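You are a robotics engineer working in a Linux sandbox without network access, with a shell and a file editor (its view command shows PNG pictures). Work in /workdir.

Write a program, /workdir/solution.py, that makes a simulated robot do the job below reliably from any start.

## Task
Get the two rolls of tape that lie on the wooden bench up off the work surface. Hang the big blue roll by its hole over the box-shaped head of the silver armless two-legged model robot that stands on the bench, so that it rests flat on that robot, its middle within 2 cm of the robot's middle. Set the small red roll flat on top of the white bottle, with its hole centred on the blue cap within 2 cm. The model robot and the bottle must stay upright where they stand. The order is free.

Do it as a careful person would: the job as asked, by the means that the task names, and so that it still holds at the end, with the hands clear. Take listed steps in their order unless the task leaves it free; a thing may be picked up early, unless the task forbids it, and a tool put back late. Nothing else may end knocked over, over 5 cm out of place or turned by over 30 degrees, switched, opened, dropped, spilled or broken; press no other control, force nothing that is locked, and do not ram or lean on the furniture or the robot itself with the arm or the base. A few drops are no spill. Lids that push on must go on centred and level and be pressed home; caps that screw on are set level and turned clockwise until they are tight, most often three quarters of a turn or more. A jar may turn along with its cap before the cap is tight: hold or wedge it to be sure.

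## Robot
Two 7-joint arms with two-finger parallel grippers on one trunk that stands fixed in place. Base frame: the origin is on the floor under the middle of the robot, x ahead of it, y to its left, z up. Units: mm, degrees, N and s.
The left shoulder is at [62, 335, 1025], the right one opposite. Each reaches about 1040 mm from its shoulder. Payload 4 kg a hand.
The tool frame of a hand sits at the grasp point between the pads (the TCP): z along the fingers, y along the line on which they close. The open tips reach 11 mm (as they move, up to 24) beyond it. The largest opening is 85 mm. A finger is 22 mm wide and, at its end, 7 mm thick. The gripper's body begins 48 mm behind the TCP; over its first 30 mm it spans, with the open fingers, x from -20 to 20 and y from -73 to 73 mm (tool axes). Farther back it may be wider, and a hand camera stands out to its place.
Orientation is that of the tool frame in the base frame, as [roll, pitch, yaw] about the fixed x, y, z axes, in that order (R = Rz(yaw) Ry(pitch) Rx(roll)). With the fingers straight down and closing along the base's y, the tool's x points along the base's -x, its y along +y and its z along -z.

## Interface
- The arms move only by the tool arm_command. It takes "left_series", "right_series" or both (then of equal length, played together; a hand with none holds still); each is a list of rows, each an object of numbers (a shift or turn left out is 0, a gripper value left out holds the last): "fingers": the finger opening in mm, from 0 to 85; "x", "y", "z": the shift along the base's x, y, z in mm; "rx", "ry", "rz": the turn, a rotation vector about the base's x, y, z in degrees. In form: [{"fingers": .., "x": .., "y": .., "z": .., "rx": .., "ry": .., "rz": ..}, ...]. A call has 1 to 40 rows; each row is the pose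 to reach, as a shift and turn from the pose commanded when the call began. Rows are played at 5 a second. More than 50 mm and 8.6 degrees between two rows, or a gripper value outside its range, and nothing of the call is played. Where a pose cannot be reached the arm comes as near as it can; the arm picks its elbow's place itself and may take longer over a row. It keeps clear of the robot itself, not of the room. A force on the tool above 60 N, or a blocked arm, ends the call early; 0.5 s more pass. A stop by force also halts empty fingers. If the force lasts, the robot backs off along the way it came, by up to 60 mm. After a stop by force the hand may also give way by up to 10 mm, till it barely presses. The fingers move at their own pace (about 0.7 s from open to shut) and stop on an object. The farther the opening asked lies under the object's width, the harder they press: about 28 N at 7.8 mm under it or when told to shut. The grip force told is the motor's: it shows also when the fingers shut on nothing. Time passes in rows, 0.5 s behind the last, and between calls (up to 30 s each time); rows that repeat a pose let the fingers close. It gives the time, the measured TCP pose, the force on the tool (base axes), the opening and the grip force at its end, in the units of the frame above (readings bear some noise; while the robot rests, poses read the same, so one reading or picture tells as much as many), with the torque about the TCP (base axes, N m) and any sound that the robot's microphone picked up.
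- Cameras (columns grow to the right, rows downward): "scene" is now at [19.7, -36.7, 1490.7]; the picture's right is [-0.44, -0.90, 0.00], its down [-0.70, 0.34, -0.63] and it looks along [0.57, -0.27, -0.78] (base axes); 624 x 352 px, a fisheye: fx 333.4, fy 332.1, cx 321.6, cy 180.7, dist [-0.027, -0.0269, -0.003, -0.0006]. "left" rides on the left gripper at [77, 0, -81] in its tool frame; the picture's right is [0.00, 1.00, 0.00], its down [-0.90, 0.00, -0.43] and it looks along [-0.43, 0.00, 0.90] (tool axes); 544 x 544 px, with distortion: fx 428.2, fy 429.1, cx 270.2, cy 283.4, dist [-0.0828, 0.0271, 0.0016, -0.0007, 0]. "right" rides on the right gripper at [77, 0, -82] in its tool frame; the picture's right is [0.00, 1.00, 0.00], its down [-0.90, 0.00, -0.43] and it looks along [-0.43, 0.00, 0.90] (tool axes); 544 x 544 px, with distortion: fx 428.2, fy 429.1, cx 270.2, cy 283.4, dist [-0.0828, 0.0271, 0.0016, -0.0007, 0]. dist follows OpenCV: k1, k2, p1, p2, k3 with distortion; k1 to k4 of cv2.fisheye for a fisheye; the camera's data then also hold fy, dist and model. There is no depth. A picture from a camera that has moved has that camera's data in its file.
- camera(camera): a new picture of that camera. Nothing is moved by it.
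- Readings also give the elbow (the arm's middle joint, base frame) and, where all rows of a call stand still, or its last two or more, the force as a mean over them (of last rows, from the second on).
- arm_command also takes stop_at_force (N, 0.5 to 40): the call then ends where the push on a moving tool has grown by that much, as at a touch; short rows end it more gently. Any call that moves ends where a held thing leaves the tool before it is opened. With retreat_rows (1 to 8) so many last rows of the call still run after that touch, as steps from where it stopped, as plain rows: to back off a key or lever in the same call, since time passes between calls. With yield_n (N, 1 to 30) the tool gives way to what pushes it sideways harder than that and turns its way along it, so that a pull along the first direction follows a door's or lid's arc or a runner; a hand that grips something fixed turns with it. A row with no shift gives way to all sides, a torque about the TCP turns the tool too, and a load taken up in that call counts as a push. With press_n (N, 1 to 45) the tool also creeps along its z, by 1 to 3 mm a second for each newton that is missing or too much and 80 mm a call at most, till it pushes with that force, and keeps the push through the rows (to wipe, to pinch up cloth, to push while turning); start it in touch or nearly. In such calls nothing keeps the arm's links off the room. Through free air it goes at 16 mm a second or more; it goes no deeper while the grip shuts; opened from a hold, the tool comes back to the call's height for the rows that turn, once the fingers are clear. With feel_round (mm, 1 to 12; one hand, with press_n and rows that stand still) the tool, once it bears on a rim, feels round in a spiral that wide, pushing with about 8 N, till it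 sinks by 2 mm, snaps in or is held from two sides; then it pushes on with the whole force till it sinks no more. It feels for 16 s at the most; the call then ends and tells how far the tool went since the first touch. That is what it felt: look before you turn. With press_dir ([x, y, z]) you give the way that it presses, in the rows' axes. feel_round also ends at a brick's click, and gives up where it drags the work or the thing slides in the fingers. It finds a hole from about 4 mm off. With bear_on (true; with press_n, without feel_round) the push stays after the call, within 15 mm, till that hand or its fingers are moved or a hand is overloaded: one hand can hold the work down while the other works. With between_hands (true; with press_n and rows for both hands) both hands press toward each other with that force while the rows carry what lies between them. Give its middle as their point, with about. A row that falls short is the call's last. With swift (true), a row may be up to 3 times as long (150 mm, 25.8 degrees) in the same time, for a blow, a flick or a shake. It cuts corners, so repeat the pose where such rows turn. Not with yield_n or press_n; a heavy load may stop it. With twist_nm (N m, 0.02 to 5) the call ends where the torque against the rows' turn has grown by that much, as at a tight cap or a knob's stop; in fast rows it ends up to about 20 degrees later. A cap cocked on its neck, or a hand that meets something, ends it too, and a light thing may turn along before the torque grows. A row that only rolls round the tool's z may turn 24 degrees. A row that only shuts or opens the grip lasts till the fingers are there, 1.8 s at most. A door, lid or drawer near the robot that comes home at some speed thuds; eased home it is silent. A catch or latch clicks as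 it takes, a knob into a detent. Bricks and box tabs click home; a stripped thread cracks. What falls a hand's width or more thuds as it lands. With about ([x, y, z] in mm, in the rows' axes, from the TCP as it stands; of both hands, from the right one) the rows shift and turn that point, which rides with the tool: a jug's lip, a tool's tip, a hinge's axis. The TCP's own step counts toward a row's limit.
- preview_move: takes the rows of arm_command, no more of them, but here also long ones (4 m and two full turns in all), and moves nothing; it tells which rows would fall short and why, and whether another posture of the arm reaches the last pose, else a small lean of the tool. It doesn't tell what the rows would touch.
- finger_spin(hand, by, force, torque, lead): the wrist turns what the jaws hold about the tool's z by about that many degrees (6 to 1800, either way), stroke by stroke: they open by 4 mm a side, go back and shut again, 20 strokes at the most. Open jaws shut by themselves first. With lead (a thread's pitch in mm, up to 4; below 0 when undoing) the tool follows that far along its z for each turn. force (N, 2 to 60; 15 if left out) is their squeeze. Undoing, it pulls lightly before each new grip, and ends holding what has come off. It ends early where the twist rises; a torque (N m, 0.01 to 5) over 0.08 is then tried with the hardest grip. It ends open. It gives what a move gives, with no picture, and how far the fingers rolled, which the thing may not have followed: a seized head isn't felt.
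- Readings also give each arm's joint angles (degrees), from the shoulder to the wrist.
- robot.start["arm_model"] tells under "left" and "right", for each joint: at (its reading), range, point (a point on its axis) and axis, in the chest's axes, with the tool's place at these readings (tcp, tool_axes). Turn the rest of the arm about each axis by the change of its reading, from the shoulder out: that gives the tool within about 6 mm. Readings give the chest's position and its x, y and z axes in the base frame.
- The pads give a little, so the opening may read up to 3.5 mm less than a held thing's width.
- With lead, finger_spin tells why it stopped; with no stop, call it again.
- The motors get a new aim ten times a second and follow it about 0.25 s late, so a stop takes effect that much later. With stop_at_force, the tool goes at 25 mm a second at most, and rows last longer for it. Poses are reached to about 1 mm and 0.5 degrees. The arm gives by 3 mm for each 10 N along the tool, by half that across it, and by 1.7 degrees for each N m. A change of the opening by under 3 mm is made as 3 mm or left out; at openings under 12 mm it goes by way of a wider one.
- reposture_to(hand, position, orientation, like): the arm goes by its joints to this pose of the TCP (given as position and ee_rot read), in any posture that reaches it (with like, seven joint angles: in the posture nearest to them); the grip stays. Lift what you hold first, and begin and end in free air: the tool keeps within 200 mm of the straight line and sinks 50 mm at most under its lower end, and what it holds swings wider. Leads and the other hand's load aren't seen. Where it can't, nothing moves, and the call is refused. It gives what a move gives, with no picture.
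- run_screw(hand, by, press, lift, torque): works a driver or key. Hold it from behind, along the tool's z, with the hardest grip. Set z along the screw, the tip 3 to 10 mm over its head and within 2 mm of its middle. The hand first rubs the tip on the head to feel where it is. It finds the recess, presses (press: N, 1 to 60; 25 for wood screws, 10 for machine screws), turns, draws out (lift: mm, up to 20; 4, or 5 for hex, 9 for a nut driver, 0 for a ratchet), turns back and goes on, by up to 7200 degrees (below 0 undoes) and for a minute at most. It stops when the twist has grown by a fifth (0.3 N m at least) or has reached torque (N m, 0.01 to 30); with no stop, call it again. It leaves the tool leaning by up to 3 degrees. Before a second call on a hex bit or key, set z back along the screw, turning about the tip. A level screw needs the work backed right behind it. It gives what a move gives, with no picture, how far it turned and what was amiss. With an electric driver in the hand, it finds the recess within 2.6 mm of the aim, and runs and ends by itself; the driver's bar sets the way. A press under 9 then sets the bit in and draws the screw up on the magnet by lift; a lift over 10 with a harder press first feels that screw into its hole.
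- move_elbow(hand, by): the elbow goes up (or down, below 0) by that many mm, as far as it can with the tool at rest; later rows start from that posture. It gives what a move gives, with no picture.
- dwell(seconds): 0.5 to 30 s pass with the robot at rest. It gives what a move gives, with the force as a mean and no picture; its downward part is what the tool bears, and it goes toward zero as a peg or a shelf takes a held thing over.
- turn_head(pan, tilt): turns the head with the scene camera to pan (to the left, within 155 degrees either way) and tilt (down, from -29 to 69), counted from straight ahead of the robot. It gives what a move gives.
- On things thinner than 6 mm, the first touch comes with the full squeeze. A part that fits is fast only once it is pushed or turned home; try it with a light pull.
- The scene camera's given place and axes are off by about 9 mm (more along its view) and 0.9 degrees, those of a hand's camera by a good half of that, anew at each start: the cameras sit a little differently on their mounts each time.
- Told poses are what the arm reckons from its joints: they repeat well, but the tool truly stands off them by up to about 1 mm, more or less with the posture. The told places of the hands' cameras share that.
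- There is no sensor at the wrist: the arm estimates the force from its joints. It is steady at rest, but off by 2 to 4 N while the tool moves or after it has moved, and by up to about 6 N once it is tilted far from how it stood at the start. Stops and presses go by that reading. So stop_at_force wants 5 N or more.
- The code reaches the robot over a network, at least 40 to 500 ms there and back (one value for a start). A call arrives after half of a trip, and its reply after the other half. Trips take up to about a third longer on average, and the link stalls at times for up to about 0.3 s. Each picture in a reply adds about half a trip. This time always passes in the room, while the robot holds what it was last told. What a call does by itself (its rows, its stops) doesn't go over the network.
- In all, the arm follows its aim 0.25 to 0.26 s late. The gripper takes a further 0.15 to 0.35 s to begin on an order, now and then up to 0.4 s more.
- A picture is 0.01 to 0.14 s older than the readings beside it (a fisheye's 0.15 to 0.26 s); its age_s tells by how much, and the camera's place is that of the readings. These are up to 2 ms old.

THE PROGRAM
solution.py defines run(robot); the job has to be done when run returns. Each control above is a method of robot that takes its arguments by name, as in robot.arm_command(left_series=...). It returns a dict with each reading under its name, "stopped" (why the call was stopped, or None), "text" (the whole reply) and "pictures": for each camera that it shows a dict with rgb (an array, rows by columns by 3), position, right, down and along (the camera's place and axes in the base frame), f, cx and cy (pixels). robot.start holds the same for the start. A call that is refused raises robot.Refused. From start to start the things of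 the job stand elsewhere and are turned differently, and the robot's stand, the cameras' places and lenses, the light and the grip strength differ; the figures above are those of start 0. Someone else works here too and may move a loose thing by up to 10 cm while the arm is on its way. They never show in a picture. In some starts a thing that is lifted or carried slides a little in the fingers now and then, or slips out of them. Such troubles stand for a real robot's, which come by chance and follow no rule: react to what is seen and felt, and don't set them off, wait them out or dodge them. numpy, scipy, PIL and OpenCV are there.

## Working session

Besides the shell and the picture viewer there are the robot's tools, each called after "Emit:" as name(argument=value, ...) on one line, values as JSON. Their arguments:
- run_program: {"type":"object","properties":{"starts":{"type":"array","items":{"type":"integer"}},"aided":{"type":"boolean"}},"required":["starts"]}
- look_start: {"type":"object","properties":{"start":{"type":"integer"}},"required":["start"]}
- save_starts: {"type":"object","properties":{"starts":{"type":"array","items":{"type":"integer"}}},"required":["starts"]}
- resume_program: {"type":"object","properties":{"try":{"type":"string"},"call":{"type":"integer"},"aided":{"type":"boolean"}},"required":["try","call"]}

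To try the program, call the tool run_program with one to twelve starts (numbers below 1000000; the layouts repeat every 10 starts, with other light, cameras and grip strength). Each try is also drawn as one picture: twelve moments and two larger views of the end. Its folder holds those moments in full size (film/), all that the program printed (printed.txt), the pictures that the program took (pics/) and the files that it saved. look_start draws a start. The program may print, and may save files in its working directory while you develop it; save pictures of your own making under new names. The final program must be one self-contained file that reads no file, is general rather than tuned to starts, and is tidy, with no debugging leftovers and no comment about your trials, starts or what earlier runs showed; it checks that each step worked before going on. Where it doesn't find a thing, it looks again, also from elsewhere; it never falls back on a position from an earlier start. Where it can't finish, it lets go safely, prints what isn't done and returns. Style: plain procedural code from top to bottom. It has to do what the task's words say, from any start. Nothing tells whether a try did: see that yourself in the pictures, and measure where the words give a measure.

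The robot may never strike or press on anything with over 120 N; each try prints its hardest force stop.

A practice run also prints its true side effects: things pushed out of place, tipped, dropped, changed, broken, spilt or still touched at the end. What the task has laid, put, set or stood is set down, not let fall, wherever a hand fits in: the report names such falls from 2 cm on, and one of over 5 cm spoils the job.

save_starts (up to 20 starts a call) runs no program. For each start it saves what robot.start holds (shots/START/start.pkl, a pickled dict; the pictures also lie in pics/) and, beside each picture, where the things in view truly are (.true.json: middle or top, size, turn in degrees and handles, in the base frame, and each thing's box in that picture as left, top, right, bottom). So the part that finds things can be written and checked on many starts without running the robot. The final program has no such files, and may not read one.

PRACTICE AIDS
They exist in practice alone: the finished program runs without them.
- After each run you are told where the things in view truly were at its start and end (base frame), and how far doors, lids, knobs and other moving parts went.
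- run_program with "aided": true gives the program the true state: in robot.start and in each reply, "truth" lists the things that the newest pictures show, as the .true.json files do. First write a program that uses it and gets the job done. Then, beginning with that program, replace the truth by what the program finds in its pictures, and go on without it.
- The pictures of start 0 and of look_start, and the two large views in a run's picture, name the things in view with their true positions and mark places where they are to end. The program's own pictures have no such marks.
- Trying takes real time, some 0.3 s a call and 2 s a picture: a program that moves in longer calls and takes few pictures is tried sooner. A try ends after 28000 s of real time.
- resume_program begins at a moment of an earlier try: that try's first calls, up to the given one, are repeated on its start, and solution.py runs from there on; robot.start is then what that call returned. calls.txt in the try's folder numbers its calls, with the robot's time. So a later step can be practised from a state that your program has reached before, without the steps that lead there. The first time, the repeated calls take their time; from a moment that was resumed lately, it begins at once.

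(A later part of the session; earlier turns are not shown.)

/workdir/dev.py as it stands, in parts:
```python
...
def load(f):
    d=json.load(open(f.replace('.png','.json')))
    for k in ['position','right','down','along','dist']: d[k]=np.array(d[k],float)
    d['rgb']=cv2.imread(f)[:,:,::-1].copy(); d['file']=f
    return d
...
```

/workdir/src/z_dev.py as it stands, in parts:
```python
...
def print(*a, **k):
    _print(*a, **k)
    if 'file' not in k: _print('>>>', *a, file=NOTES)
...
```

View /workdir/v/b.png

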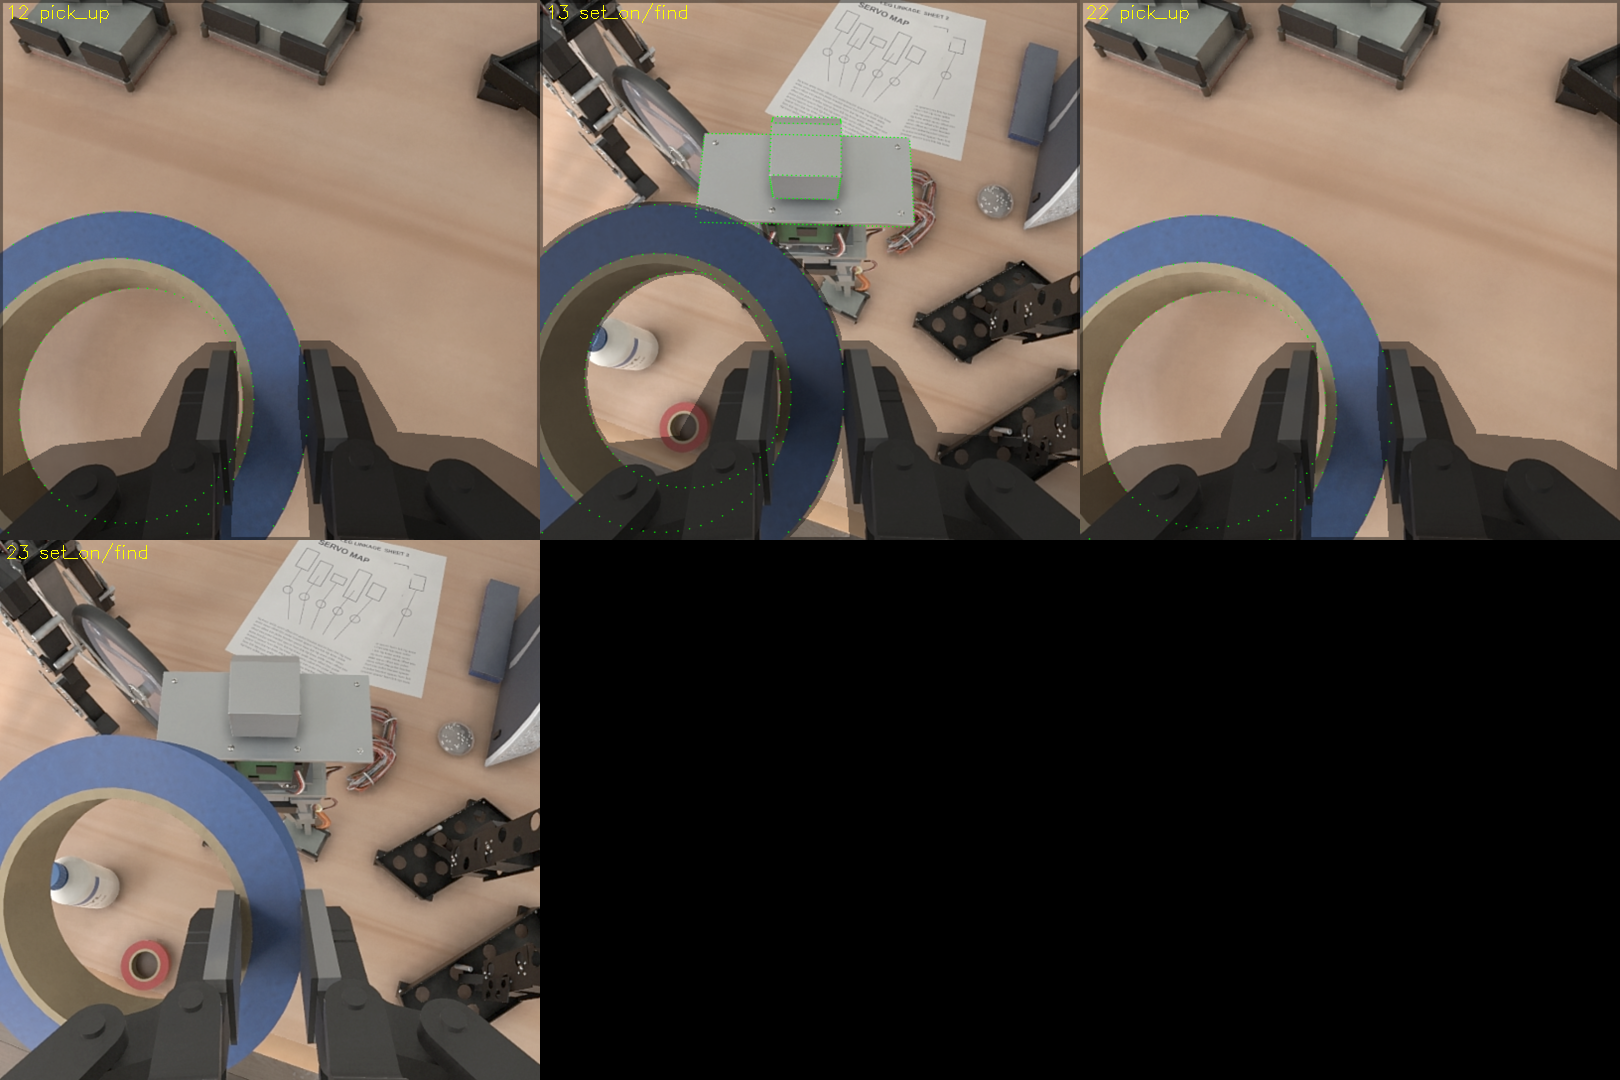

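View /workdir/v/a.png

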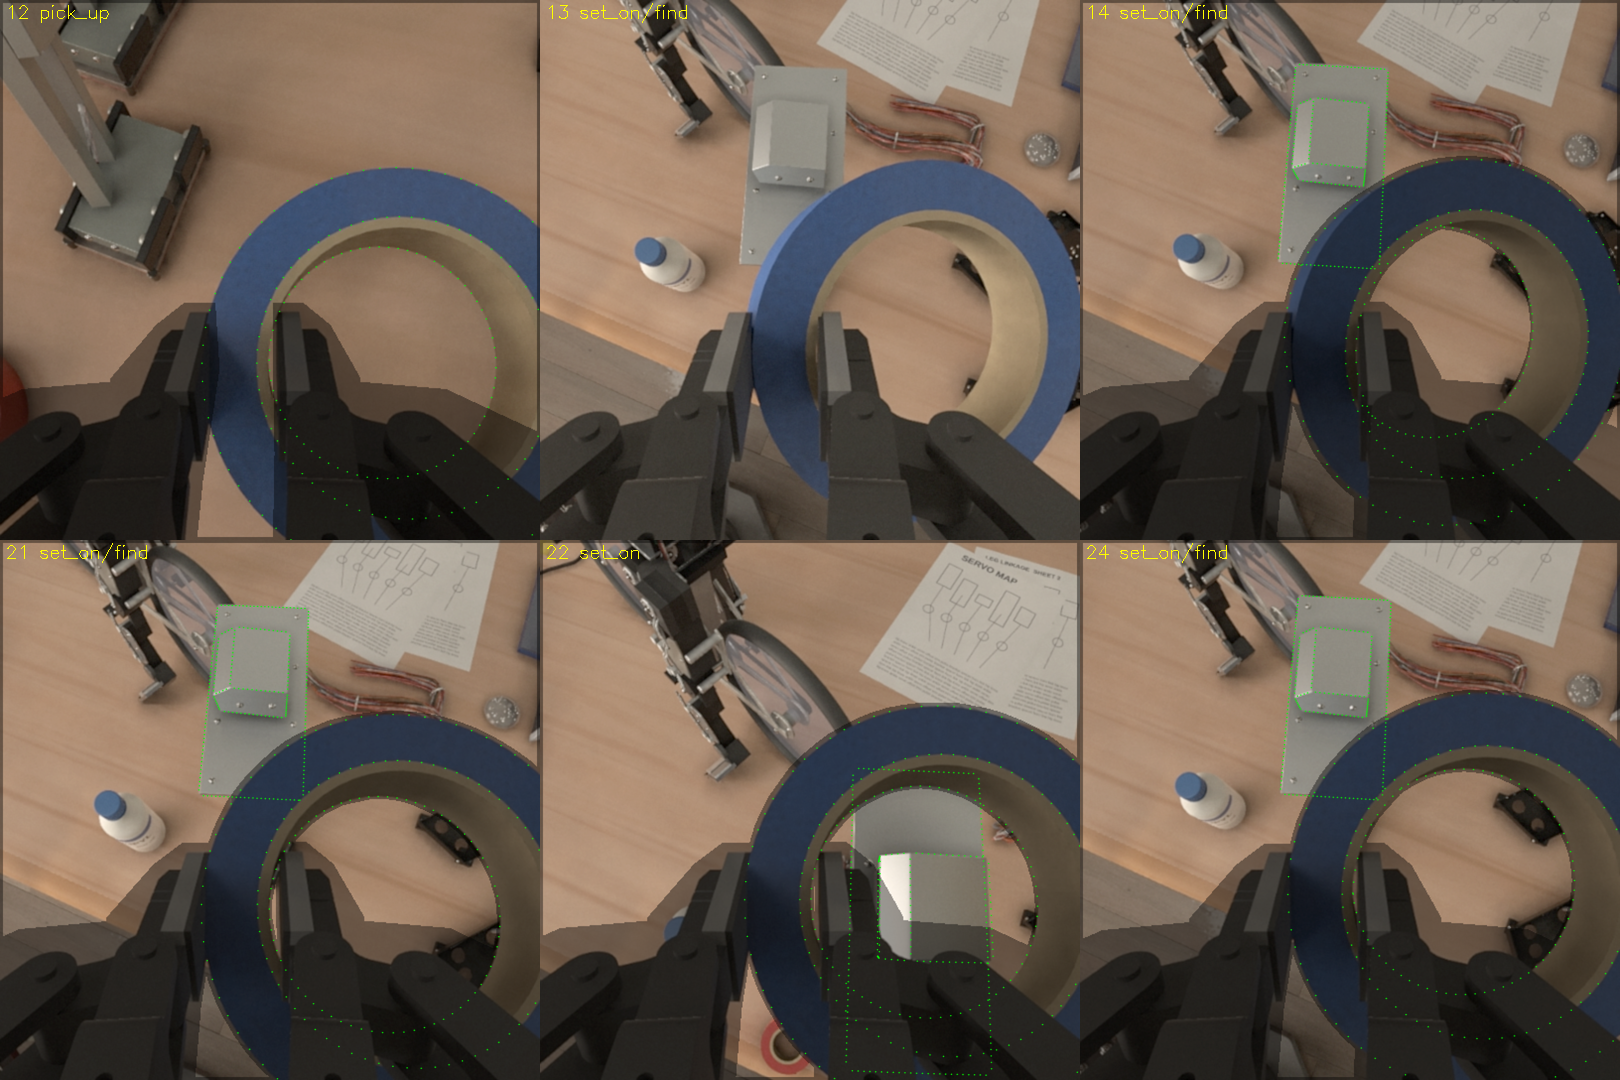

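```bash
cd /workdir && cat > slides.py <<'EOF'
import sys,pickle,numpy as np
from scipy.spatial.transform import Rotation
for run in sys.argv[1:]:
    L=pickle.load(open(run+'/log.pkl','rb'));out=[];F=0
    for tag,p,T,r in L:
        if r['right_gripper_force']>10:
            name='masking tape' if r['right_opening']<40 else 'insulating tape';t=[t for t in T if t['name']==name]
            if not t: continue
            R=Rotation.from_euler('xyz',r['right_ee_rot'],degrees=True).as_matrix();h=(np.array(t[0]['centre'])-r['right_position'])@R
            F=r['right_gripper_force'];out.append(('\n   %s F%.0f '%(name[:4],F) if tag=='pick_up' else '')+'%.0f,%.0f,%.0f/%d/%.1f'%(*h,t[0]['tilt'],r['right_opening']))
    print(run,' '.join(out))
EOF
python slides.py runs/009_start1 runs/010_start2?
```

```text
runs/009_start1 
   mask F17 -6,-45,18/0/20.0 -6,-45,20/2/19.6 -5,-45,20/3/18.5 -5,-45,20/1/18.5 -5,-45,21/2/18.1 
   mask F21 -7,-45,17/0/20.0 -6,-45,19/1/20.0 -6,-44,18/1/20.0 -6,-45,18/1/20.0 -7,-45,18/1/20.0 -6,-45,19/1/20.0 
   insu F18 -7,-0,14/0/62.2 -8,-0,12/0/61.4 -8,-0,12/0/61.4 -8,0,12/0/61.4 -8,0,12/0/61.4 -7,-1,13/1/61.4
runs/010_start20 
   mask F28 -6,-46,18/1/20.8 -5,-46,17/1/20.8 -5,-47,17/1/20.8 -5,-46,17/1/20.8 -5,-47,17/1/20.8 -5,-47,17/1/20.8 
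   insu F27 -6,-0,14/0/61.1 -7,-0,14/1/61.1 -6,-1,14/0/61.1 -6,-1,14/0/61.1 -6,-1,14/0/61.1 -6,-1,14/0/61.1
runs/010_start22 
   mask F20 -8,-44,14/0/21.1 -8,-44,14/1/21.1 -9,-44,15/1/21.1 -9,-44,15/1/21.1 -8,-44,14/1/21.1 -8,-44,14/1/21.1 
   insu F20 -5,-0,14/0/60.3 -5,0,14/0/60.3 -5,0,14/0/60.3 -5,0,14/0/60.3 -5,-0,14/0/60.3 -5,-0,14/0/60.3
runs/010_start23 
   mask F35 -7,-45,16/0/19.6 -7,-44,17/4/19.2 -6,-45,17/1/19.2 -7,-45,18/1/19.2 -7,-44,18/1/19.2 -7,-44,18/1/19.2 
   insu F39 -7,-0,15/0/60.4 -6,1,14/0/60.0 -7,0,14/0/60.0 -6,0,14/0/60.0 -6,0,14/0/60.0 -6,0,14/2/60.0
runs/010_start24 
   mask F20 -9,-46,15/0/21.1 -8,-46,16/3/20.7 -8,-45,16/1/20.7 -8,-45,17/1/20.7 -9,-45,16/1/20.7 -8,-45,17/1/20.7 
   insu F18 -6,0,14/0/62.0 -9,0,16/0/62.0 -8,-0,15/0/62.0 -8,-0,15/0/62.0 -9,-0,16/0/62.0 -8,0,16/1/62.0
runs/010_start25 
   mask F22 -6,46,16/0/21.1 -6,46,16/0/21.1 -6,45,16/0/21.1 -6,46,16/1/21.1 -6,45,15/1/21.1 -6,46,16/1/21.1 
   insu F27 -6,0,13/0/60.1 -5,-0,13/1/60.1 -6,1,13/1/60.1 -6,1,14/1/60.1 -6,0,13/1/60.1 -6,1,13/1/60.1
runs/010_start26 
   mask F41 -8,45,17/0/20.4 
   mask F40 -8,45,16/0/20.4 
   mask F36 -7,44,17/0/19.2 -7,45,19/2/19.2 -8,45,20/1/19.2 -7,45,19/1/19.2 -7,45,19/1/19.2 -8,45,20/1/18.8 
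   insu F40 -4,-1,15/0/61.2 -8,-0,22/2/60.1 -7,0,22/1/60.1 -7,0,22/1/60.1 -7,0,22/1/60.1 -7,0,21/1/60.1
runs/010_start27 
   mask F36 -6,45,17/0/20.0 -6,44,16/0/20.0 -6,45,17/0/20.0 -6,44,16/0/20.0 -6,44,17/1/20.0 -6,45,17/1/20.0 
   insu F29 -6,-0,14/0/61.6 -6,-0,14/1/61.6 -5,-1,13/0/61.6 -6,-0,14/0/61.6 -6,-1,13/0/61.6 -6,-0,14/0/61.6
runs/010_start28 
   mask F21 -5,46,18/6/18.9 -6,44,33/17/19.6 -6,44,32/16/19.6 
   mask F29 -5,45,15/0/20.7 -5,46,16/1/20.7 -5,46,16/0/20.7 -5,46,16/0/20.7 -4,46,18/5/20.4 -4,46,18/1/20.4 -2,47,22/8/19.2 
   mask F34 -5,46,17/0/20.7 -4,46,18/3/20.4 -3,47,20/5/20.1 -4,47,19/0/20.1 -4,47,19/1/20.1 -3,47,20/1/20.1 
   insu F28 -5,1,13/0/60.9 -6,1,13/1/60.9 -6,0,13/1/60.9 -5,1,13/1/60.9 -5,0,13/1/60.9 -5,0,13/1/60.9
runs/010_start29 
   mask F25 -7,-46,18/0/20.6 -8,-45,28/11/20.6 
   mask F24 -7,-46,18/0/20.6 -6,-47,24/9/19.6 
   mask F23 -6,-45,17/0/20.3 -5,-45,32/22/17.8 -5,-45,32/22/17.8 -5,-45,32/22/17.8 -5,-45,32/22/17.8 -5,-46,33/22/17.8 -4,-45,32/22/17.8
```

```bash
cd /workdir && ls && wc -l src/* && cat build.sh && cat src/a_head.py src/b_see.py
```

```text
__pycache__
build.sh
dev.py
lib0.py
lib1.py
montage.py
pics
runs
sheet.py
shots
show.py
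slides.py
solution.py
src
start0
stereo_t.py
t1.py
t2.py
t3.py
t4.py
t5.py
t6.py
v
  125 src/a_head.py
  185 src/b_see.py
  142 src/c_search.py
  174 src/d_plan.py
  258 src/e_act.py
   44 src/x_collect.py
   57 src/z_dev.py
  985 total
#!/bin/bash
cd /workdir; cat src/a_head.py src/b_see.py src/c_search.py src/d_plan.py src/e_act.py > solution.py
[ "$1" = dev ] && cat src/z_dev.py >> solution.py
python -m py_compile solution.py && wc -l solution.py
"""Hang the blue roll over the model robot's head and set the red roll on the bottle.

The right arm does the work with its fingers tilted forward and its camera on top,
so that the camera looks straight down on what the fingers hold.

Units are mm and degrees. A pose is a pair (position, rotation matrix).
"""
import itertools
from functools import partial

import cv2
import numpy as np
from scipy.ndimage import uniform_filter1d
from scipy.optimize import least_squares
from scipy.spatial import cKDTree
from scipy.spatial.transform import Rotation

UP = np.array([0.0, 0.0, 1.0])
LEVEL = np.eye(3)

# For every thing, 'level' is the height of its origin over the bench, 'spread' is how far a guess
# of its pose may be off (shifts, turns) and 'least' is how many edge points make a sighting.
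# A roll's origin is its middle; 'outer', 'core' and 'hole' are radii.
BLUE = {'name': 'blue roll', 'colour': 'blue', 'level': 12.5, 'spread': (6, 6, 6, 6, 6, 0.01), 'least': 50,
        'outer': 56.0, 'core': 41.0, 'hole': 38.0, 'height': 25.0}
RED = {'name': 'red roll', 'colour': 'red', 'level': 9.5, 'spread': (6, 6, 6, 6, 6, 0.01), 'least': 50,
       'outer': 31.0, 'core': 20.5, 'hole': 17.3, 'height': 19.0}

# The bottle's origin is the top of its cap, the model's is the top of its shoulder plate.
# A roll rests with its middle 'seat' over that origin, and is free of the stand 'rise' higher up.
BOTTLE = {'name': 'bottle', 'level': 151.0, 'spread': (6, 6, 2, 0.01, 0.01, 0.01), 'least': 35,
          'outer': 28.0, 'seat': -20.0, 'rise': 29.5}
MODEL = {'name': 'model robot', 'level': 350.0, 'spread': (6, 6, 3, 0.1, 0.1, 4), 'least': 100,
         'outer': 73.0, 'seat': 12.5, 'rise': 38.0}
JOBS = ((BLUE, MODEL), (RED, BOTTLE))
THINGS = (BLUE, RED, BOTTLE, MODEL)

CAP_RADIUS = 14.5
CAP_HEIGHT = 20.0
PLATE = np.array([[30.2, -66], [30.2, 66], [-30.2, 66], [-30.2, -66]])
PLATE_THICKNESS = 3.0
HEAD_PROFILE = np.array([[-18, 7], [20, 12], [22, 30], [12.2, 37.7], [-18, 35]])
HEAD_HALF_WIDTH = 19.0

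# The arm and the hand.
SHOULDER = np.array([62.0, -335.0, 1025.0])
UPPER_ARM, FOREARM, WRIST_TO_TCP = 421.0, 314.0, 310.0
CAMERA = np.array([77.0, 0.0, -82.0])
FULL_OPENING = 85.0
FINGER_HALF_WIDTH = 11.0


class Trouble(Exception):
    """A step did not go as planned."""


# ---------------------------------------------------------------- geometry

def turn(vector):
    return Rotation.from_rotvec(vector, degrees=True).as_matrix()


def turn_between(start, end):
    return Rotation.from_matrix(end @ start.T).as_rotvec(degrees=True)


def bearing(point):
    """The azimuth of a point as seen from the shoulder."""
    return np.degrees(np.arctan2(point[1] - SHOULDER[1], point[0] - SHOULDER[0]))


def lean(rotation):
    return np.degrees(np.arccos(np.clip(rotation[2, 2], -1, 1)))


def tool_axes(azimuth, tilt):
    """Fingers tilted from straight down toward an azimuth, closing level, camera on top."""
    return turn(azimuth * UP) @ turn([0, -tilt, 0]) @ np.diag([1.0, -1.0, -1.0])


def apply(pose, points):
    return np.asarray(points) @ pose[1].T + pose[0]


def compose(outer, inner):
    return apply(outer, inner[0]), outer[1] @ inner[1]


def invert(pose):
    return -pose[0] @ pose[1], pose[1].T


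def raised(pose, height):
    return pose[0] + height * UP, pose[1]


def distance(a, b):
    return float(np.linalg.norm(np.subtract(a, b)))


def circle(radius, z, count=72):
    angles = np.linspace(0, 2 * np.pi, count, endpoint=False)
    return np.column_stack([radius * np.cos(angles), radius * np.sin(angles), np.zeros(count) + z])


def segment(start, end, step=2.5):
    count = max(3, int(distance(start, end) / step))
    return np.linspace(start, end, count + 2)[1:-1]


def tip_reach(opening):
    """How far the finger tips stand beyond the TCP."""
    return 24 - 13 * (np.clip(opening, 0, FULL_OPENING) / FULL_OPENING) ** 2.3


def finger_pieces(opening):
    """The corners of the fingers' pads and links, as four convex pieces in the tool's axes."""
    inner, tip = opening / 2, tip_reach(opening)
    pad = [(11, inner, tip), (11, inner + 7, tip), (8, inner + 14, tip - 7),
           (14, inner, tip - 38), (14, inner + 16, tip - 38)]
    links = [(14, inner, tip - 37), (14, inner + 33, tip - 42), (20, 8, -55), (20, 70, -55)]
    return [np.array([(sign * x, side * y, z) for x, y, z in piece for sign in (-1, 1)])
            for piece in (pad, links) for side in (-1, 1)]



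# ---------------------------------------------------------------- pictures

def project(picture, points):
    local = apply(invert(picture['pose']), points)
    depth = np.maximum(local[..., 2], 1e-3)
    x, y = np.clip(local[..., 0] / depth, -2, 2), np.clip(local[..., 1] / depth, -2, 2)
    k1, k2, p1, p2, k3 = picture['dist']
    r2 = x * x + y * y
    scale = 1 + r2 * (k1 + r2 * (k2 + r2 * k3))
    u = x * scale + 2 * p1 * x * y + p2 * (r2 + 2 * x * x)
    v = y * scale + 2 * p2 * x * y + p1 * (r2 + 2 * y * y)
    return np.stack([u * picture['f'] + picture['cx'], v * picture['fy'] + picture['cy']], -1)


def sample(image, pixels):
    return cv2.remap(image, pixels.astype(np.float32), None, cv2.INTER_LINEAR)


def colour_maps(rgb):
    """Log colour, darkness, blueness and redness. Their steps hardly depend on the light."""
    rgb = cv2.GaussianBlur(rgb.astype(np.float32), (0, 0), 0.8) + 6
    red, green, blue = rgb.transpose(2, 0, 1)
    return {'any': np.log(rgb), 'dark': -np.log(rgb.mean(axis=2)),
            'blue': 2 * (blue - red) / (blue + red), 'red': 2 * (red - green) / (red + green)}


def hull_mask(picture, points):
    hull = cv2.convexHull(np.int32(np.round(project(picture, points))))
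    return cv2.fillConvexPoly(np.zeros(picture['rgb'].shape[:2], np.uint8), hull, 1) > 0


def roll_mask(picture, roll, pose):
    faces = (-roll['height'] / 2, roll['height'] / 2)
    lower, upper = (hull_mask(picture, apply(pose, circle(roll['hole'], z))) for z in faces)
    rims = np.vstack([circle(roll['outer'], z) for z in faces])
    return hull_mask(picture, apply(pose, rims)) & ~(lower & upper)


def without(picture, mask):
    """The picture with the masked pixels, and those next to them, no longer counted as free."""
    rest = cv2.erode(np.float32(~mask), np.ones((7, 7), np.uint8), borderValue=0)
    return dict(picture, free=picture['free'] * rest)


def prepared(picture, mount):
    """Add the camera's true pose, the colour maps and the pixels that the fingers leave free."""
    axes = np.column_stack([picture['right'], picture['down'], picture['along']])
    told = np.array(picture['position']), Rotation.from_matrix(axes).as_matrix()
    picture = dict(picture, pose=compose(told, mount), maps=colour_maps(picture['rgb']), free=1)
    fingers = [hull_mask(picture, apply(picture['hand'], piece))
               for piece in finger_pieces(picture['opening'])]
    return without(picture, np.any(fingers, axis=0))


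# ---------------------------------------------------------------- outlines
# An outline lists the edges of a thing as seen from an eye point, in the thing's own axes.
# An edge is (points, map). The map is higher on the left of the edge, going along the points.

def cylinder_rim(radius, top, bottom, eye):
    """The top rim where the wall is turned away from the eye, else the bottom rim."""
    rim = circle(radius, top)
    rim[rim[:, :2] @ eye[:2] > radius ** 2, 2] = bottom
    return rim


def roll_outline(roll, eye):
    top = roll['height'] / 2
    return [(cylinder_rim(roll['outer'], top, -top, eye), roll['colour']),
            (circle(roll['core'], top)[::-1], roll['colour']),
            (cylinder_rim(roll['hole'], -top, top, eye), 'any')]


def model_outline(eye):
    edges = []
    for start, end in zip(PLATE, np.roll(PLATE, -1, axis=0)):
        middle = (start + end) / 2
        z = -PLATE_THICKNESS if middle @ (eye[:2] - middle) > 0 else 0
        edges.append(segment(np.r_[start, z], np.r_[end, z]))
    following = np.roll(HEAD_PROFILE, -1, axis=0)
    outward = (following - HEAD_PROFILE) @ [[0, -1], [1, 0]]
    facing = np.sum(outward * (eye[[0, 2]] - HEAD_PROFILE), axis=1) > 0
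    for k, ((x, z), (next_x, next_z)) in enumerate(zip(HEAD_PROFILE, following)):
        if facing[k] or facing[k - 1]:
            edges.append(segment([x, -HEAD_HALF_WIDTH, z], [x, HEAD_HALF_WIDTH, z]))
        for y in (-HEAD_HALF_WIDTH, HEAD_HALF_WIDTH):
            if facing[k] or y * (eye[1] - y) > 0:
                edges.append(segment([x, y, z], [next_x, y, next_z]))
    return [(edge, 'any') for edge in edges]


def thing_outline(thing, eye):
    if thing is MODEL:
        return model_outline(eye)
    if thing is BOTTLE:
        return [(cylinder_rim(CAP_RADIUS, 0, -CAP_HEIGHT, eye), 'blue')]
    return roll_outline(thing, eye)


def finger_outline(eye):
    """The pads of the fully open hand, in the tool's axes."""
    y, tip, x = FULL_OPENING / 2, tip_reach(FULL_OPENING), FINGER_HALF_WIDTH
    lines = [([-x, y, -16], [-x, y, tip - 6]), ([5 - x, y, tip], [x - 5, y, tip]),
             ([x - 1.5, y + 1, tip - 1.5], [x - 1.5, y + 6, tip - 1.5]),
             ([x, y + 6.6, tip - 5], [x, y + 6.6, tip - 10])]
    right = [segment(end, start, 0.7) for start, end in lines]
    left = [line[::-1] * [1, -1, 1] for line in right]
    return [(line, 'dark') for line in right + left]


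# ---------------------------------------------------------------- fitting

def find_edges(picture, points, channel, reach):
    """Search across a projected edge, `reach` pixels each way, for the steepest step.

    Gives the pixels found, the edge's normals, which points are in view and which show a step.
    """
    pixels = project(picture, points)
    along = np.gradient(pixels, axis=0)
    normals = along @ [[0, -1], [1, 0]] / (np.linalg.norm(along, axis=1, keepdims=True) + 1e-9)
    offsets = np.arange(-reach - 1.0, reach + 1.1, 0.5)
    strips = pixels[:, None] + offsets[:, None] * normals[:, None]
    profiles = uniform_filter1d(sample(picture['maps'][channel], strips), 3, axis=0)
    steps = profiles[:, 4:] - profiles[:, :-4]
    if channel == 'any':
        steps = np.sqrt(np.mean(steps ** 2, axis=2))
    offsets = offsets[2:-2]
    best = np.argmax((steps * np.exp(-0.5 * (offsets / reach) ** 2))[:, 1:-1], axis=1) + 1
    before, peak, after = (steps[np.arange(len(best)), best + k] for k in (-1, 0, 1))
    fine = np.clip((after - before) / np.maximum(2 * (2 * peak - before - after), 1e-6), -1, 1)
    found = pixels + (offsets[best] + 0.5 * fine)[:, None] * normals
    in_view = sample(picture['free'], np.stack([pixels, found], 1)).min(axis=1) > 0.99
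    return found, normals, in_view, in_view & (peak > 0.04) & (peak >= np.maximum(before, after))


def fit_pose(pictures, outline, guess, spread):
    """Move a thing's pose until its outline lies on the edges in the pictures.

    `spread` tells how far the guess may be off: three shifts and three turns, in its own axes.
    Gives the pose, the share of the edge points in view that match, and how many they are.
    """
    def moved(change):
        return compose(guess, (change[:3], turn(change[3:])))

    def misses(change):
        pose = moved(change)
        return np.concatenate([np.sum((project(picture, apply(pose, points)) - found) * normals, axis=1)
                               for picture, points, found, normals in matches])

    def residuals(change, tolerance):
        miss = misses(change) / tolerance
        return np.r_[np.sign(miss) * np.sqrt(np.log1p(miss ** 2)), change / spread]

    change = np.zeros(6)
    widest = max(spread[0] * pictures[0]['f'] / distance(pictures[0]['pose'][0], guess[0]), 6)
    for reach in [*np.round(np.geomspace(widest, 3, 4)), 3]:
        pose, matches, in_view = moved(change), [], 0
        for picture in pictures:
            parts = []
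            for points, channel in outline(apply(invert(pose), picture['pose'][0])):
                found, normals, shown, good = find_edges(picture, apply(pose, points), channel, reach)
                parts.append((points[good], found[good], normals[good]))
                in_view += shown.sum()
            matches.append((picture, *map(np.vstack, zip(*parts))))
        if len(misses(change)) < 12:
            return guess, 0.0, 0
        change = least_squares(residuals, change, x_scale=spread, args=(reach / 4,), max_nfev=25).x
    matched = int(np.sum(np.abs(misses(change)) < 1.4))
    return moved(change), matched / in_view, matched



def calibrate(pictures):
    """Find how the camera sits on its mount from where it sees the open fingers."""
    mean = dict(pictures[0], rgb=np.mean([picture['rgb'] for picture in pictures], axis=0))
    mean = dict(prepared(mean, (np.zeros(3), LEVEL)), free=np.ones(mean['rgb'].shape[:2], np.float32))
    fits = [fit_pose([mean], finger_outline, mean['hand'], (off, off, off, 0.3, 0.3, 0.3))
            for off in (5, 8, 12, 16)]
    seen, share, _ = max(fits, key=lambda fit: fit[1])
    if share < 0.5:
        raise Trouble('the camera does not show the fingers')
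    camera_on_hand = compose(invert(seen), mean['pose'])
    return compose(invert(mean['pose']), compose(mean['hand'], camera_on_hand))
```

```bash
cd /workdir && cat src/c_search.py src/d_plan.py
```

```text
# ---------------------------------------------------------------- searching
# Pictures are laid onto a level plane. There a thing of that height has its true shape and place.

CELL = 2.0
PLANE = np.mgrid[400:1060:CELL, -500:380:CELL, 0:1].transpose(1, 2, 3, 0)[:, :, 0]


def plan_view(picture, channel, z):
    pixels = project(picture, PLANE + z * UP)
    return sample(picture['maps'][channel], pixels), sample(picture['free'], pixels) > 0.99


def disc_scores(pictures, colour, inner, outer, z):
    """How well a coloured ring or disc stands out from what is around and within it."""
    total = weight = np.zeros(PLANE.shape[:2], np.float32)
    for picture in pictures:
        values, shown = plan_view(picture, colour, z)
        total = total + shown * (values - np.median(picture['maps'][colour]))
        weight = weight + shown
    radii = CELL * np.hypot(*np.mgrid[-40:41, -40:41])

    def band(start, end):
        kernel = np.float32((start <= radii) & (radii < end))
        return cv2.filter2D(total, -1, kernel) / (cv2.filter2D(weight, -1, kernel) + 0.1 * kernel.sum())

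    beside = band(outer + 4, outer + 14)
    return band(inner, outer) - (np.maximum(beside, band(0, inner - 4)) if inner else beside)


def plate_scores(pictures, z, yaws):
    """How well all four edges of the model's plate show, for each yaw."""
    directions, weight = 0, 0.5
    for picture in pictures:
        values, shown = plan_view(picture, 'any', z)
        shown = cv2.erode(np.float32(shown), None)
        along_x, along_y = np.gradient(values, axis=(0, 1))
        squared = (along_x + 1j * along_y) ** 2
        directions = directions + shown * squared.mean(axis=2) / (np.abs(squared).mean(axis=2) + 0.03 ** 2)
        weight = weight + shown
    scores = []
    for yaw in yaws:
        corners = PLATE @ turn(yaw * UP)[:2, :2].T
        across = np.float32((directions * np.exp(-2j * np.radians(yaw))).real / weight)
        sides = []
        for k, sign in enumerate((1, -1, 1, -1)):
            cells = np.int32(np.round(segment(corners[k], corners[(k + 1) % 4], 6) / CELL))
            sides.append(sign * sum(np.roll(across, -cell, axis=(0, 1)) for cell in cells) / len(cells))
        scores.append(np.mean(sides, axis=0) + np.min(sides, axis=0) / 2)
    return scores


def candidates(thing, pictures, heights, count=3):
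    """The poses at which the thing most likely stands, with its origin at one of the heights."""
    yaws = np.arange(0, 180, 3) if thing is MODEL else [0]
    scores = []
    for z in heights:
        if thing is MODEL:
            scores.append(plate_scores(pictures, z, yaws))
        elif thing is BOTTLE:
            scores.append([disc_scores(pictures, 'blue', 0, CAP_RADIUS, z)])
        else:
            top = z + thing['height'] / 2
            scores.append([disc_scores(pictures, thing['colour'], thing['core'], thing['outer'], top)])
    scores, poses = np.array(scores), []
    for _ in range(count):
        level, yaw, i, j = np.unravel_index(np.argmax(scores), scores.shape)
        scores[level][:, np.linalg.norm(PLANE - PLANE[i, j], axis=2) < 15] = -np.inf
        for flip in (0, 180) if thing is MODEL else (0,):
            poses.append((PLANE[i, j] + heights[level] * UP, turn((yaws[yaw] + flip) * UP)))
    return poses


def best_fit(thing, pictures, guesses):
    """The pose that fits best from any of the guesses, or None if the thing is not there."""
    spread = np.array(thing['spread'])
    if len(pictures) > 1:
        spread[:3] = 12
    fits = [fit_pose(pictures, partial(thing_outline, thing), guess, spread) for guess in guesses]
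    sightings = [(share * matched, pose) for pose, share, matched in fits
                 if share > 0.52 and matched >= thing['least']]
    return max(sightings, key=lambda sighting: sighting[0])[1] if sightings else None


def locate(world, thing, pictures):
    """Renew a thing's pose: try where it was last, then search. Tells whether it was seen."""
    heights, guesses = [world['bench'] + thing['level']], []
    last = world['poses'].get(thing['name'])
    if thing is BOTTLE or thing is MODEL:
        guesses = [raised(last, heights[0] - last[0][2])] if last else []
    else:
        stand = MODEL if thing is BLUE else BOTTLE
        heights.append(world['bench'] + stand['level'] + stand['seat'] + stand['rise'] / 3)
        guesses = [last] if last else []
    pose = best_fit(thing, pictures, guesses) or best_fit(thing, pictures, candidates(thing, pictures, heights))
    if pose is None:
        return False
    if thing is BOTTLE:
        # The small cap tells its direction well but not its distance, so its height settles that.
        eye = pictures[0]['pose'][0]
        pose = eye + (pose[0] - eye) * (heights[0] - eye[2]) / (pose[0][2] - eye[2]), LEVEL
    world['poses'][thing['name']] = pose
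    offsets = world['clutter'] - pose[0]
    own = (np.hypot(offsets[:, 0], offsets[:, 1]) < thing['outer'] + 14) & (offsets[:, 2] < 55)
    world['clutter'] = world['clutter'][~own]
    return True


# ---------------------------------------------------------------- depth

def stereo_points(left, right):
    """The points that two pictures, taken side by side, show."""
    baseline = right['pose'][0] - left['pose'][0]
    x = baseline / np.linalg.norm(baseline)
    y = np.cross(left['pose'][1][:, 2], x)
    y /= np.linalg.norm(y)
    focal, half, most = 300, 210, 112
    rows, columns = np.mgrid[-half:half, -half:half] / focal
    rays = columns[..., None] * x + rows[..., None] * y + np.cross(x, y)
    images, free = [], []
    for picture in (left, right):
        pixels = project(picture, picture['pose'][0] + rays)
        image = sample(cv2.GaussianBlur(picture['rgb'], (0, 0), 0.7), pixels)
        image = np.uint8(255 * (image / 255) ** 0.6)
        images.append(cv2.copyMakeBorder(image, 0, 0, most, 0, cv2.BORDER_CONSTANT))
        free.append(cv2.erode(sample(picture['free'], pixels), np.ones((7, 7), np.uint8)) > 0.99)
    matcher = cv2.StereoSGBM_create(4, most, 5, P1=600, P2=2400, disp12MaxDiff=1, uniquenessRatio=12,
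                                    speckleWindowSize=60, speckleRange=1, mode=cv2.STEREO_SGBM_MODE_HH)
    disparity = np.maximum(matcher.compute(*images)[:, most:] / 16, 1)
    grey = cv2.GaussianBlur(images[0][:, most:].mean(axis=2), (0, 0), 1)
    partner = np.clip(np.arange(2 * half) - np.int32(disparity), 0, None)
    good = (disparity > 10) & (np.abs(np.gradient(grey, axis=1)) > 2.5)
    good &= free[0] & np.take_along_axis(free[1], partner, axis=1)
    return left['pose'][0] + rays[good] * (focal * np.linalg.norm(baseline) / disparity[good])[:, None]


def agreed_points(triple):
    """The points on which both pairs out of three pictures in a row agree."""
    first, second = stereo_points(*triple[:2]), stereo_points(*triple[1:])
    first = first[cKDTree(second).query(first, k=3)[0][:, -1] < 6]
    return first[cKDTree(first).query(first, k=8)[0][:, -1] < 8]


# ---------------------------------------------------------------- planning
# Options are compared by cost: 0 is comfortable, and from 1 on something touches or is out of reach.

def tightness(gap, comfortable):
    return np.maximum(1 - gap / comfortable, 0) ** 2


def thing_points(thing):
    """Points on a thing's surface, in its own axes."""
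    if thing is MODEL:
        rim = np.vstack([segment(np.r_[PLATE[k - 1], 0], np.r_[PLATE[k], 0], 8) for k in range(4)])
        body = [rim - depth * UP for depth in np.arange(0, thing['level'], 15)]
        return np.vstack(body + [circle(radius, thing['rise'], 16) for radius in (10, 26)])
    if thing is BOTTLE:
        body = [circle(thing['outer'], -depth, 20) for depth in np.arange(40, thing['level'], 12)]
        return np.vstack(body + [circle(CAP_RADIUS, z, 12) for z in (0, -CAP_HEIGHT)])
    return np.vstack([circle(thing[radius], thing['height'] / 2, 48) for radius in ('outer', 'hole')])


def obstacles(world, but=None):
    known = [apply(world['poses'][thing['name']], thing_points(thing)) for thing in THINGS
             if thing['name'] in world['poses'] and thing is not but and thing is not world['held']]
    return cKDTree(np.vstack([world['clutter']] + known))


def hand_spheres(opening, roll=None, hold=None):
    """Spheres (x, y, z in the tool's axes, radius) that cover the hand and a roll in it."""
    half, tip = opening / 2, tip_reach(opening)
    side = np.array([(0, half + 5, tip - 10, 12), (0, half + 8, -8, 13), (0, half + 20, -30, 17),
                     (0, 52, -62, 22), (0, 20, -65, 25), (60, 25, -150, 28)])
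    middle = [(0, 0, -115, 42), (0, 0, -160, 48), (0, 0, -210, 48), (0, 0, -260, 48), (0, 0, -310, 55),
              (80, 0, -92, 24), (-47, 0, -98, 27)]
    spheres = [side, side * [1, -1, 1, 1], middle]
    if roll is not None:
        ring = apply(hold, circle((roll['outer'] + roll['hole']) / 2, 0, 16))
        spheres.append(np.column_stack([ring, np.full(len(ring), roll['height'] / 2)]))
    return np.vstack(spheres)


def spheres_now(world):
    return hand_spheres(world['reading']['right_opening'], world['held'], world['hold'])


def pose_costs(tree, spheres, poses):
    """The cost of each tool pose: near obstacles, at full stretch or with the upper arm upright."""
    centres = np.array([apply(pose, spheres[:, :3]) for pose in poses])
    gaps = (tree.query(centres, distance_upper_bound=100)[0] - spheres[:, 3]).min(axis=1)
    wrists = np.array([apply(pose, -WRIST_TO_TCP * UP) for pose in poses]) - SHOULDER
    slack = UPPER_ARM + FOREARM - 4 - np.linalg.norm(wrists, axis=1)
    forward = np.linalg.norm(wrists - UPPER_ARM * UP, axis=1) - FOREARM
    return tightness(gaps, 35) + tightness(slack, 40) + 0.3 * tightness(forward, 70)


def cheapest(options):
    """The option, given as (cost, ...), with the lowest cost."""
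    return min(options, key=lambda option: option[0])


def path(start, corners, goal, step):
    """Tool poses from start to goal by way of some corner points, with a soft start and stop."""
    points = np.array([start[0], *corners, goal[0]])
    covered = np.r_[0, np.cumsum(np.linalg.norm(np.diff(points, axis=0), axis=1) + 1e-6)]
    spin = turn_between(start[1], goal[1])
    count = int(np.clip(1.5 * max(covered[-1] / step, np.linalg.norm(spin) / 6) + 1, 2, 40))
    shares = np.arange(1, count + 1) / count
    shares = shares ** 2 * (3 - 2 * shares)
    positions = np.column_stack([np.interp(shares * covered[-1], covered, axis) for axis in points.T])
    return list(zip(positions, turn(shares[:, None] * spin) @ start[1]))


def plan_route(world, start, goal):
    """The corner points of the best way: straight, over the top, or up or down a free column."""
    low = min(start[0], goal[0], key=lambda point: point[2])
    top = max(start[0][2], goal[0][2])
    routes = [[]] + [[np.r_[end[0][:2], top + more] for end in (start, goal)] for more in (0, 50, 120, 250)]
    for column in np.vstack([low + circle(radius, 0, 8) for radius in (40, 90, 150)]):
        routes.append([np.r_[column[:2], end[0][2]] for end in (start, goal)])
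    tree, spheres, options = obstacles(world), spheres_now(world), []
    for corners in routes:
        poses = [start] + path(start, corners, goal, 20)
        costs = pose_costs(tree, spheres, poses)
        steps = np.linalg.norm(np.diff([pose[0] for pose in poses], axis=0), axis=1)
        if costs.max() <= max(1, costs[0], costs[-1]) and steps.sum() < 1250:
            options.append((steps @ (1 + 30 * costs[1:]), corners))
    if not options:
        raise Trouble('there is no free way')
    return cheapest(options)[1]


def plan_view_pose(world, point, reach, swing):
    """A tool pose from which the camera sees a point over the fingers, from about that azimuth."""
    if world['held'] is None:
        tilts, best_tilt = range(20, 61, 5), 40
    else:
        best_tilt = 180 - lean(world['hold'][1])
        tilts = best_tilt + np.arange(-10, 16, 5)
    tree, spheres, options = obstacles(world), spheres_now(world), []
    for offset, tilt in itertools.product(range(-30, 61, 10), tilts):
        rotation = tool_axes(bearing(point) + offset, tilt)
        pose = point - rotation @ (CAMERA + reach * turn([0, -10, 0]) @ UP), rotation
        liking = abs(offset - swing) / 300 + abs(tilt - best_tilt) / 200
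        options.append((pose_costs(tree, spheres, [pose])[0] + liking, pose))
    cost, pose = cheapest(options)
    return pose if cost < 1 else None


def grips(roll):
    """The ways to hold a roll: the small one across, the big one by its wall, left or right.

    Each is the tool's pose in the roll's axes, the width between the pads and the opening before.
    """
    ways = itertools.product((40, 45, 50, 55), (-1, 1)) if roll is BLUE else itertools.product((45, 35, 25), (0,))
    for tilt, side in ways:
        sin, cos = np.sin(np.radians(tilt)), np.cos(np.radians(tilt))
        depth = 0.76 * roll['height']
        length = 2 * FINGER_HALF_WIDTH * cos + depth * sin / cos
        inside = np.sqrt(roll['hole'] ** 2 - length ** 2 / 4) if side else -roll['outer']
        width = roll['outer'] - inside
        tip = tip_reach(width)
        front = tip * sin + FINGER_HALF_WIDTH * cos
        drop = tip * cos + FINGER_HALF_WIDTH * sin - 1.2
        position = np.array([length / 2 - front, side * (roll['outer'] - width / 2),
                             roll['height'] / 2 - depth + drop])
        yield (position, tool_axes(0, tilt)), width, min(width + 22, FULL_OPENING)


def room_round_head(roll, hold, width, yaws):
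    """For each yaw of the roll on the model: the most room for hole and fingers, and the shift for it."""
    edges = [segment(a, b, 4) for piece in finger_pieces(width + 6) for a, b in itertools.combinations(piece, 2)]
    fingers = apply(invert(hold), np.vstack(edges))
    fingers = fingers[fingers[:, 2] + MODEL['seat'] < MODEL['rise'] + 2]
    low, high = HEAD_PROFILE[:, 0].min(), HEAD_PROFILE[:, 0].max() + 1
    centre, half = np.array([(low + high) / 2, 0]), np.array([(high - low) / 2, HEAD_HALF_WIDTH])
    shifts = np.vstack([circle(radius, 0, 24) for radius in range(1, 12, 2)])
    by_hole = roll['hole'] - np.linalg.norm(np.abs(shifts[:, :2] - centre) + half, axis=1)
    for yaw in yaws:
        points = (fingers @ turn(yaw * UP).T)[:, :2] + shifts[:, None, :2]
        by_fingers = (np.abs(points - centre) - half).max(axis=2).min(axis=1, initial=np.inf)
        room = np.minimum(by_hole, by_fingers)
        yield room.max(), shifts[np.argmax(room)]


def plan_seat(world, roll, stand, hold, width):
    """The cost of setting a roll, so held, on its stand, and the roll's best pose in the stand's axes."""
    pose = world['poses'][stand['name']]
    offsets = np.arange(-45, 51, 5)
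    yaws = bearing(pose[0]) + offsets - turn_between(LEVEL, pose[1])[2]
    rooms = room_round_head(roll, hold, width, yaws) if stand is MODEL else [(np.inf, 0)] * len(yaws)
    tree, spheres, options = obstacles(world, but=stand), hand_spheres(width + 16, roll, hold), []
    for offset, yaw, (room, shift) in zip(offsets, yaws, rooms):
        seat = shift + stand['seat'] * UP, turn(yaw * UP)
        tool = compose(compose(pose, seat), invert(hold))
        cost = pose_costs(tree, spheres, [tool, raised(tool, stand['rise'] + 10)]).max()
        options.append((cost + tightness(room, 6) + abs(offset) / 500, seat))
    return cheapest(options)


def plan_grip(world, roll, stand):
    """The best grip on a roll, turned to its best azimuth, with its width and opening."""
    position, rotation = world['poses'][roll['name']]
    tree, options = obstacles(world, but=roll), []
    for rank, (grip, width, opening) in enumerate(grips(roll)):
        seat_cost = plan_seat(world, roll, stand, invert(grip), width)[0]
        for offset in range(-40, 76, 5):
            azimuth = bearing(position) + offset
            tool = compose((position, rotation @ turn(azimuth * UP)), grip)
            cost = pose_costs(tree, hand_spheres(opening), [raised(tool, z) for z in (0, 20, 40)]).max()
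            if cost < 1 and seat_cost < 1:
                options.append((cost + seat_cost + abs(offset) / 500 + rank / 100, azimuth, grip, width, opening))
    if not options:
        raise Trouble('there is no room or reach for the hand')
    return cheapest(options)[1:]
```

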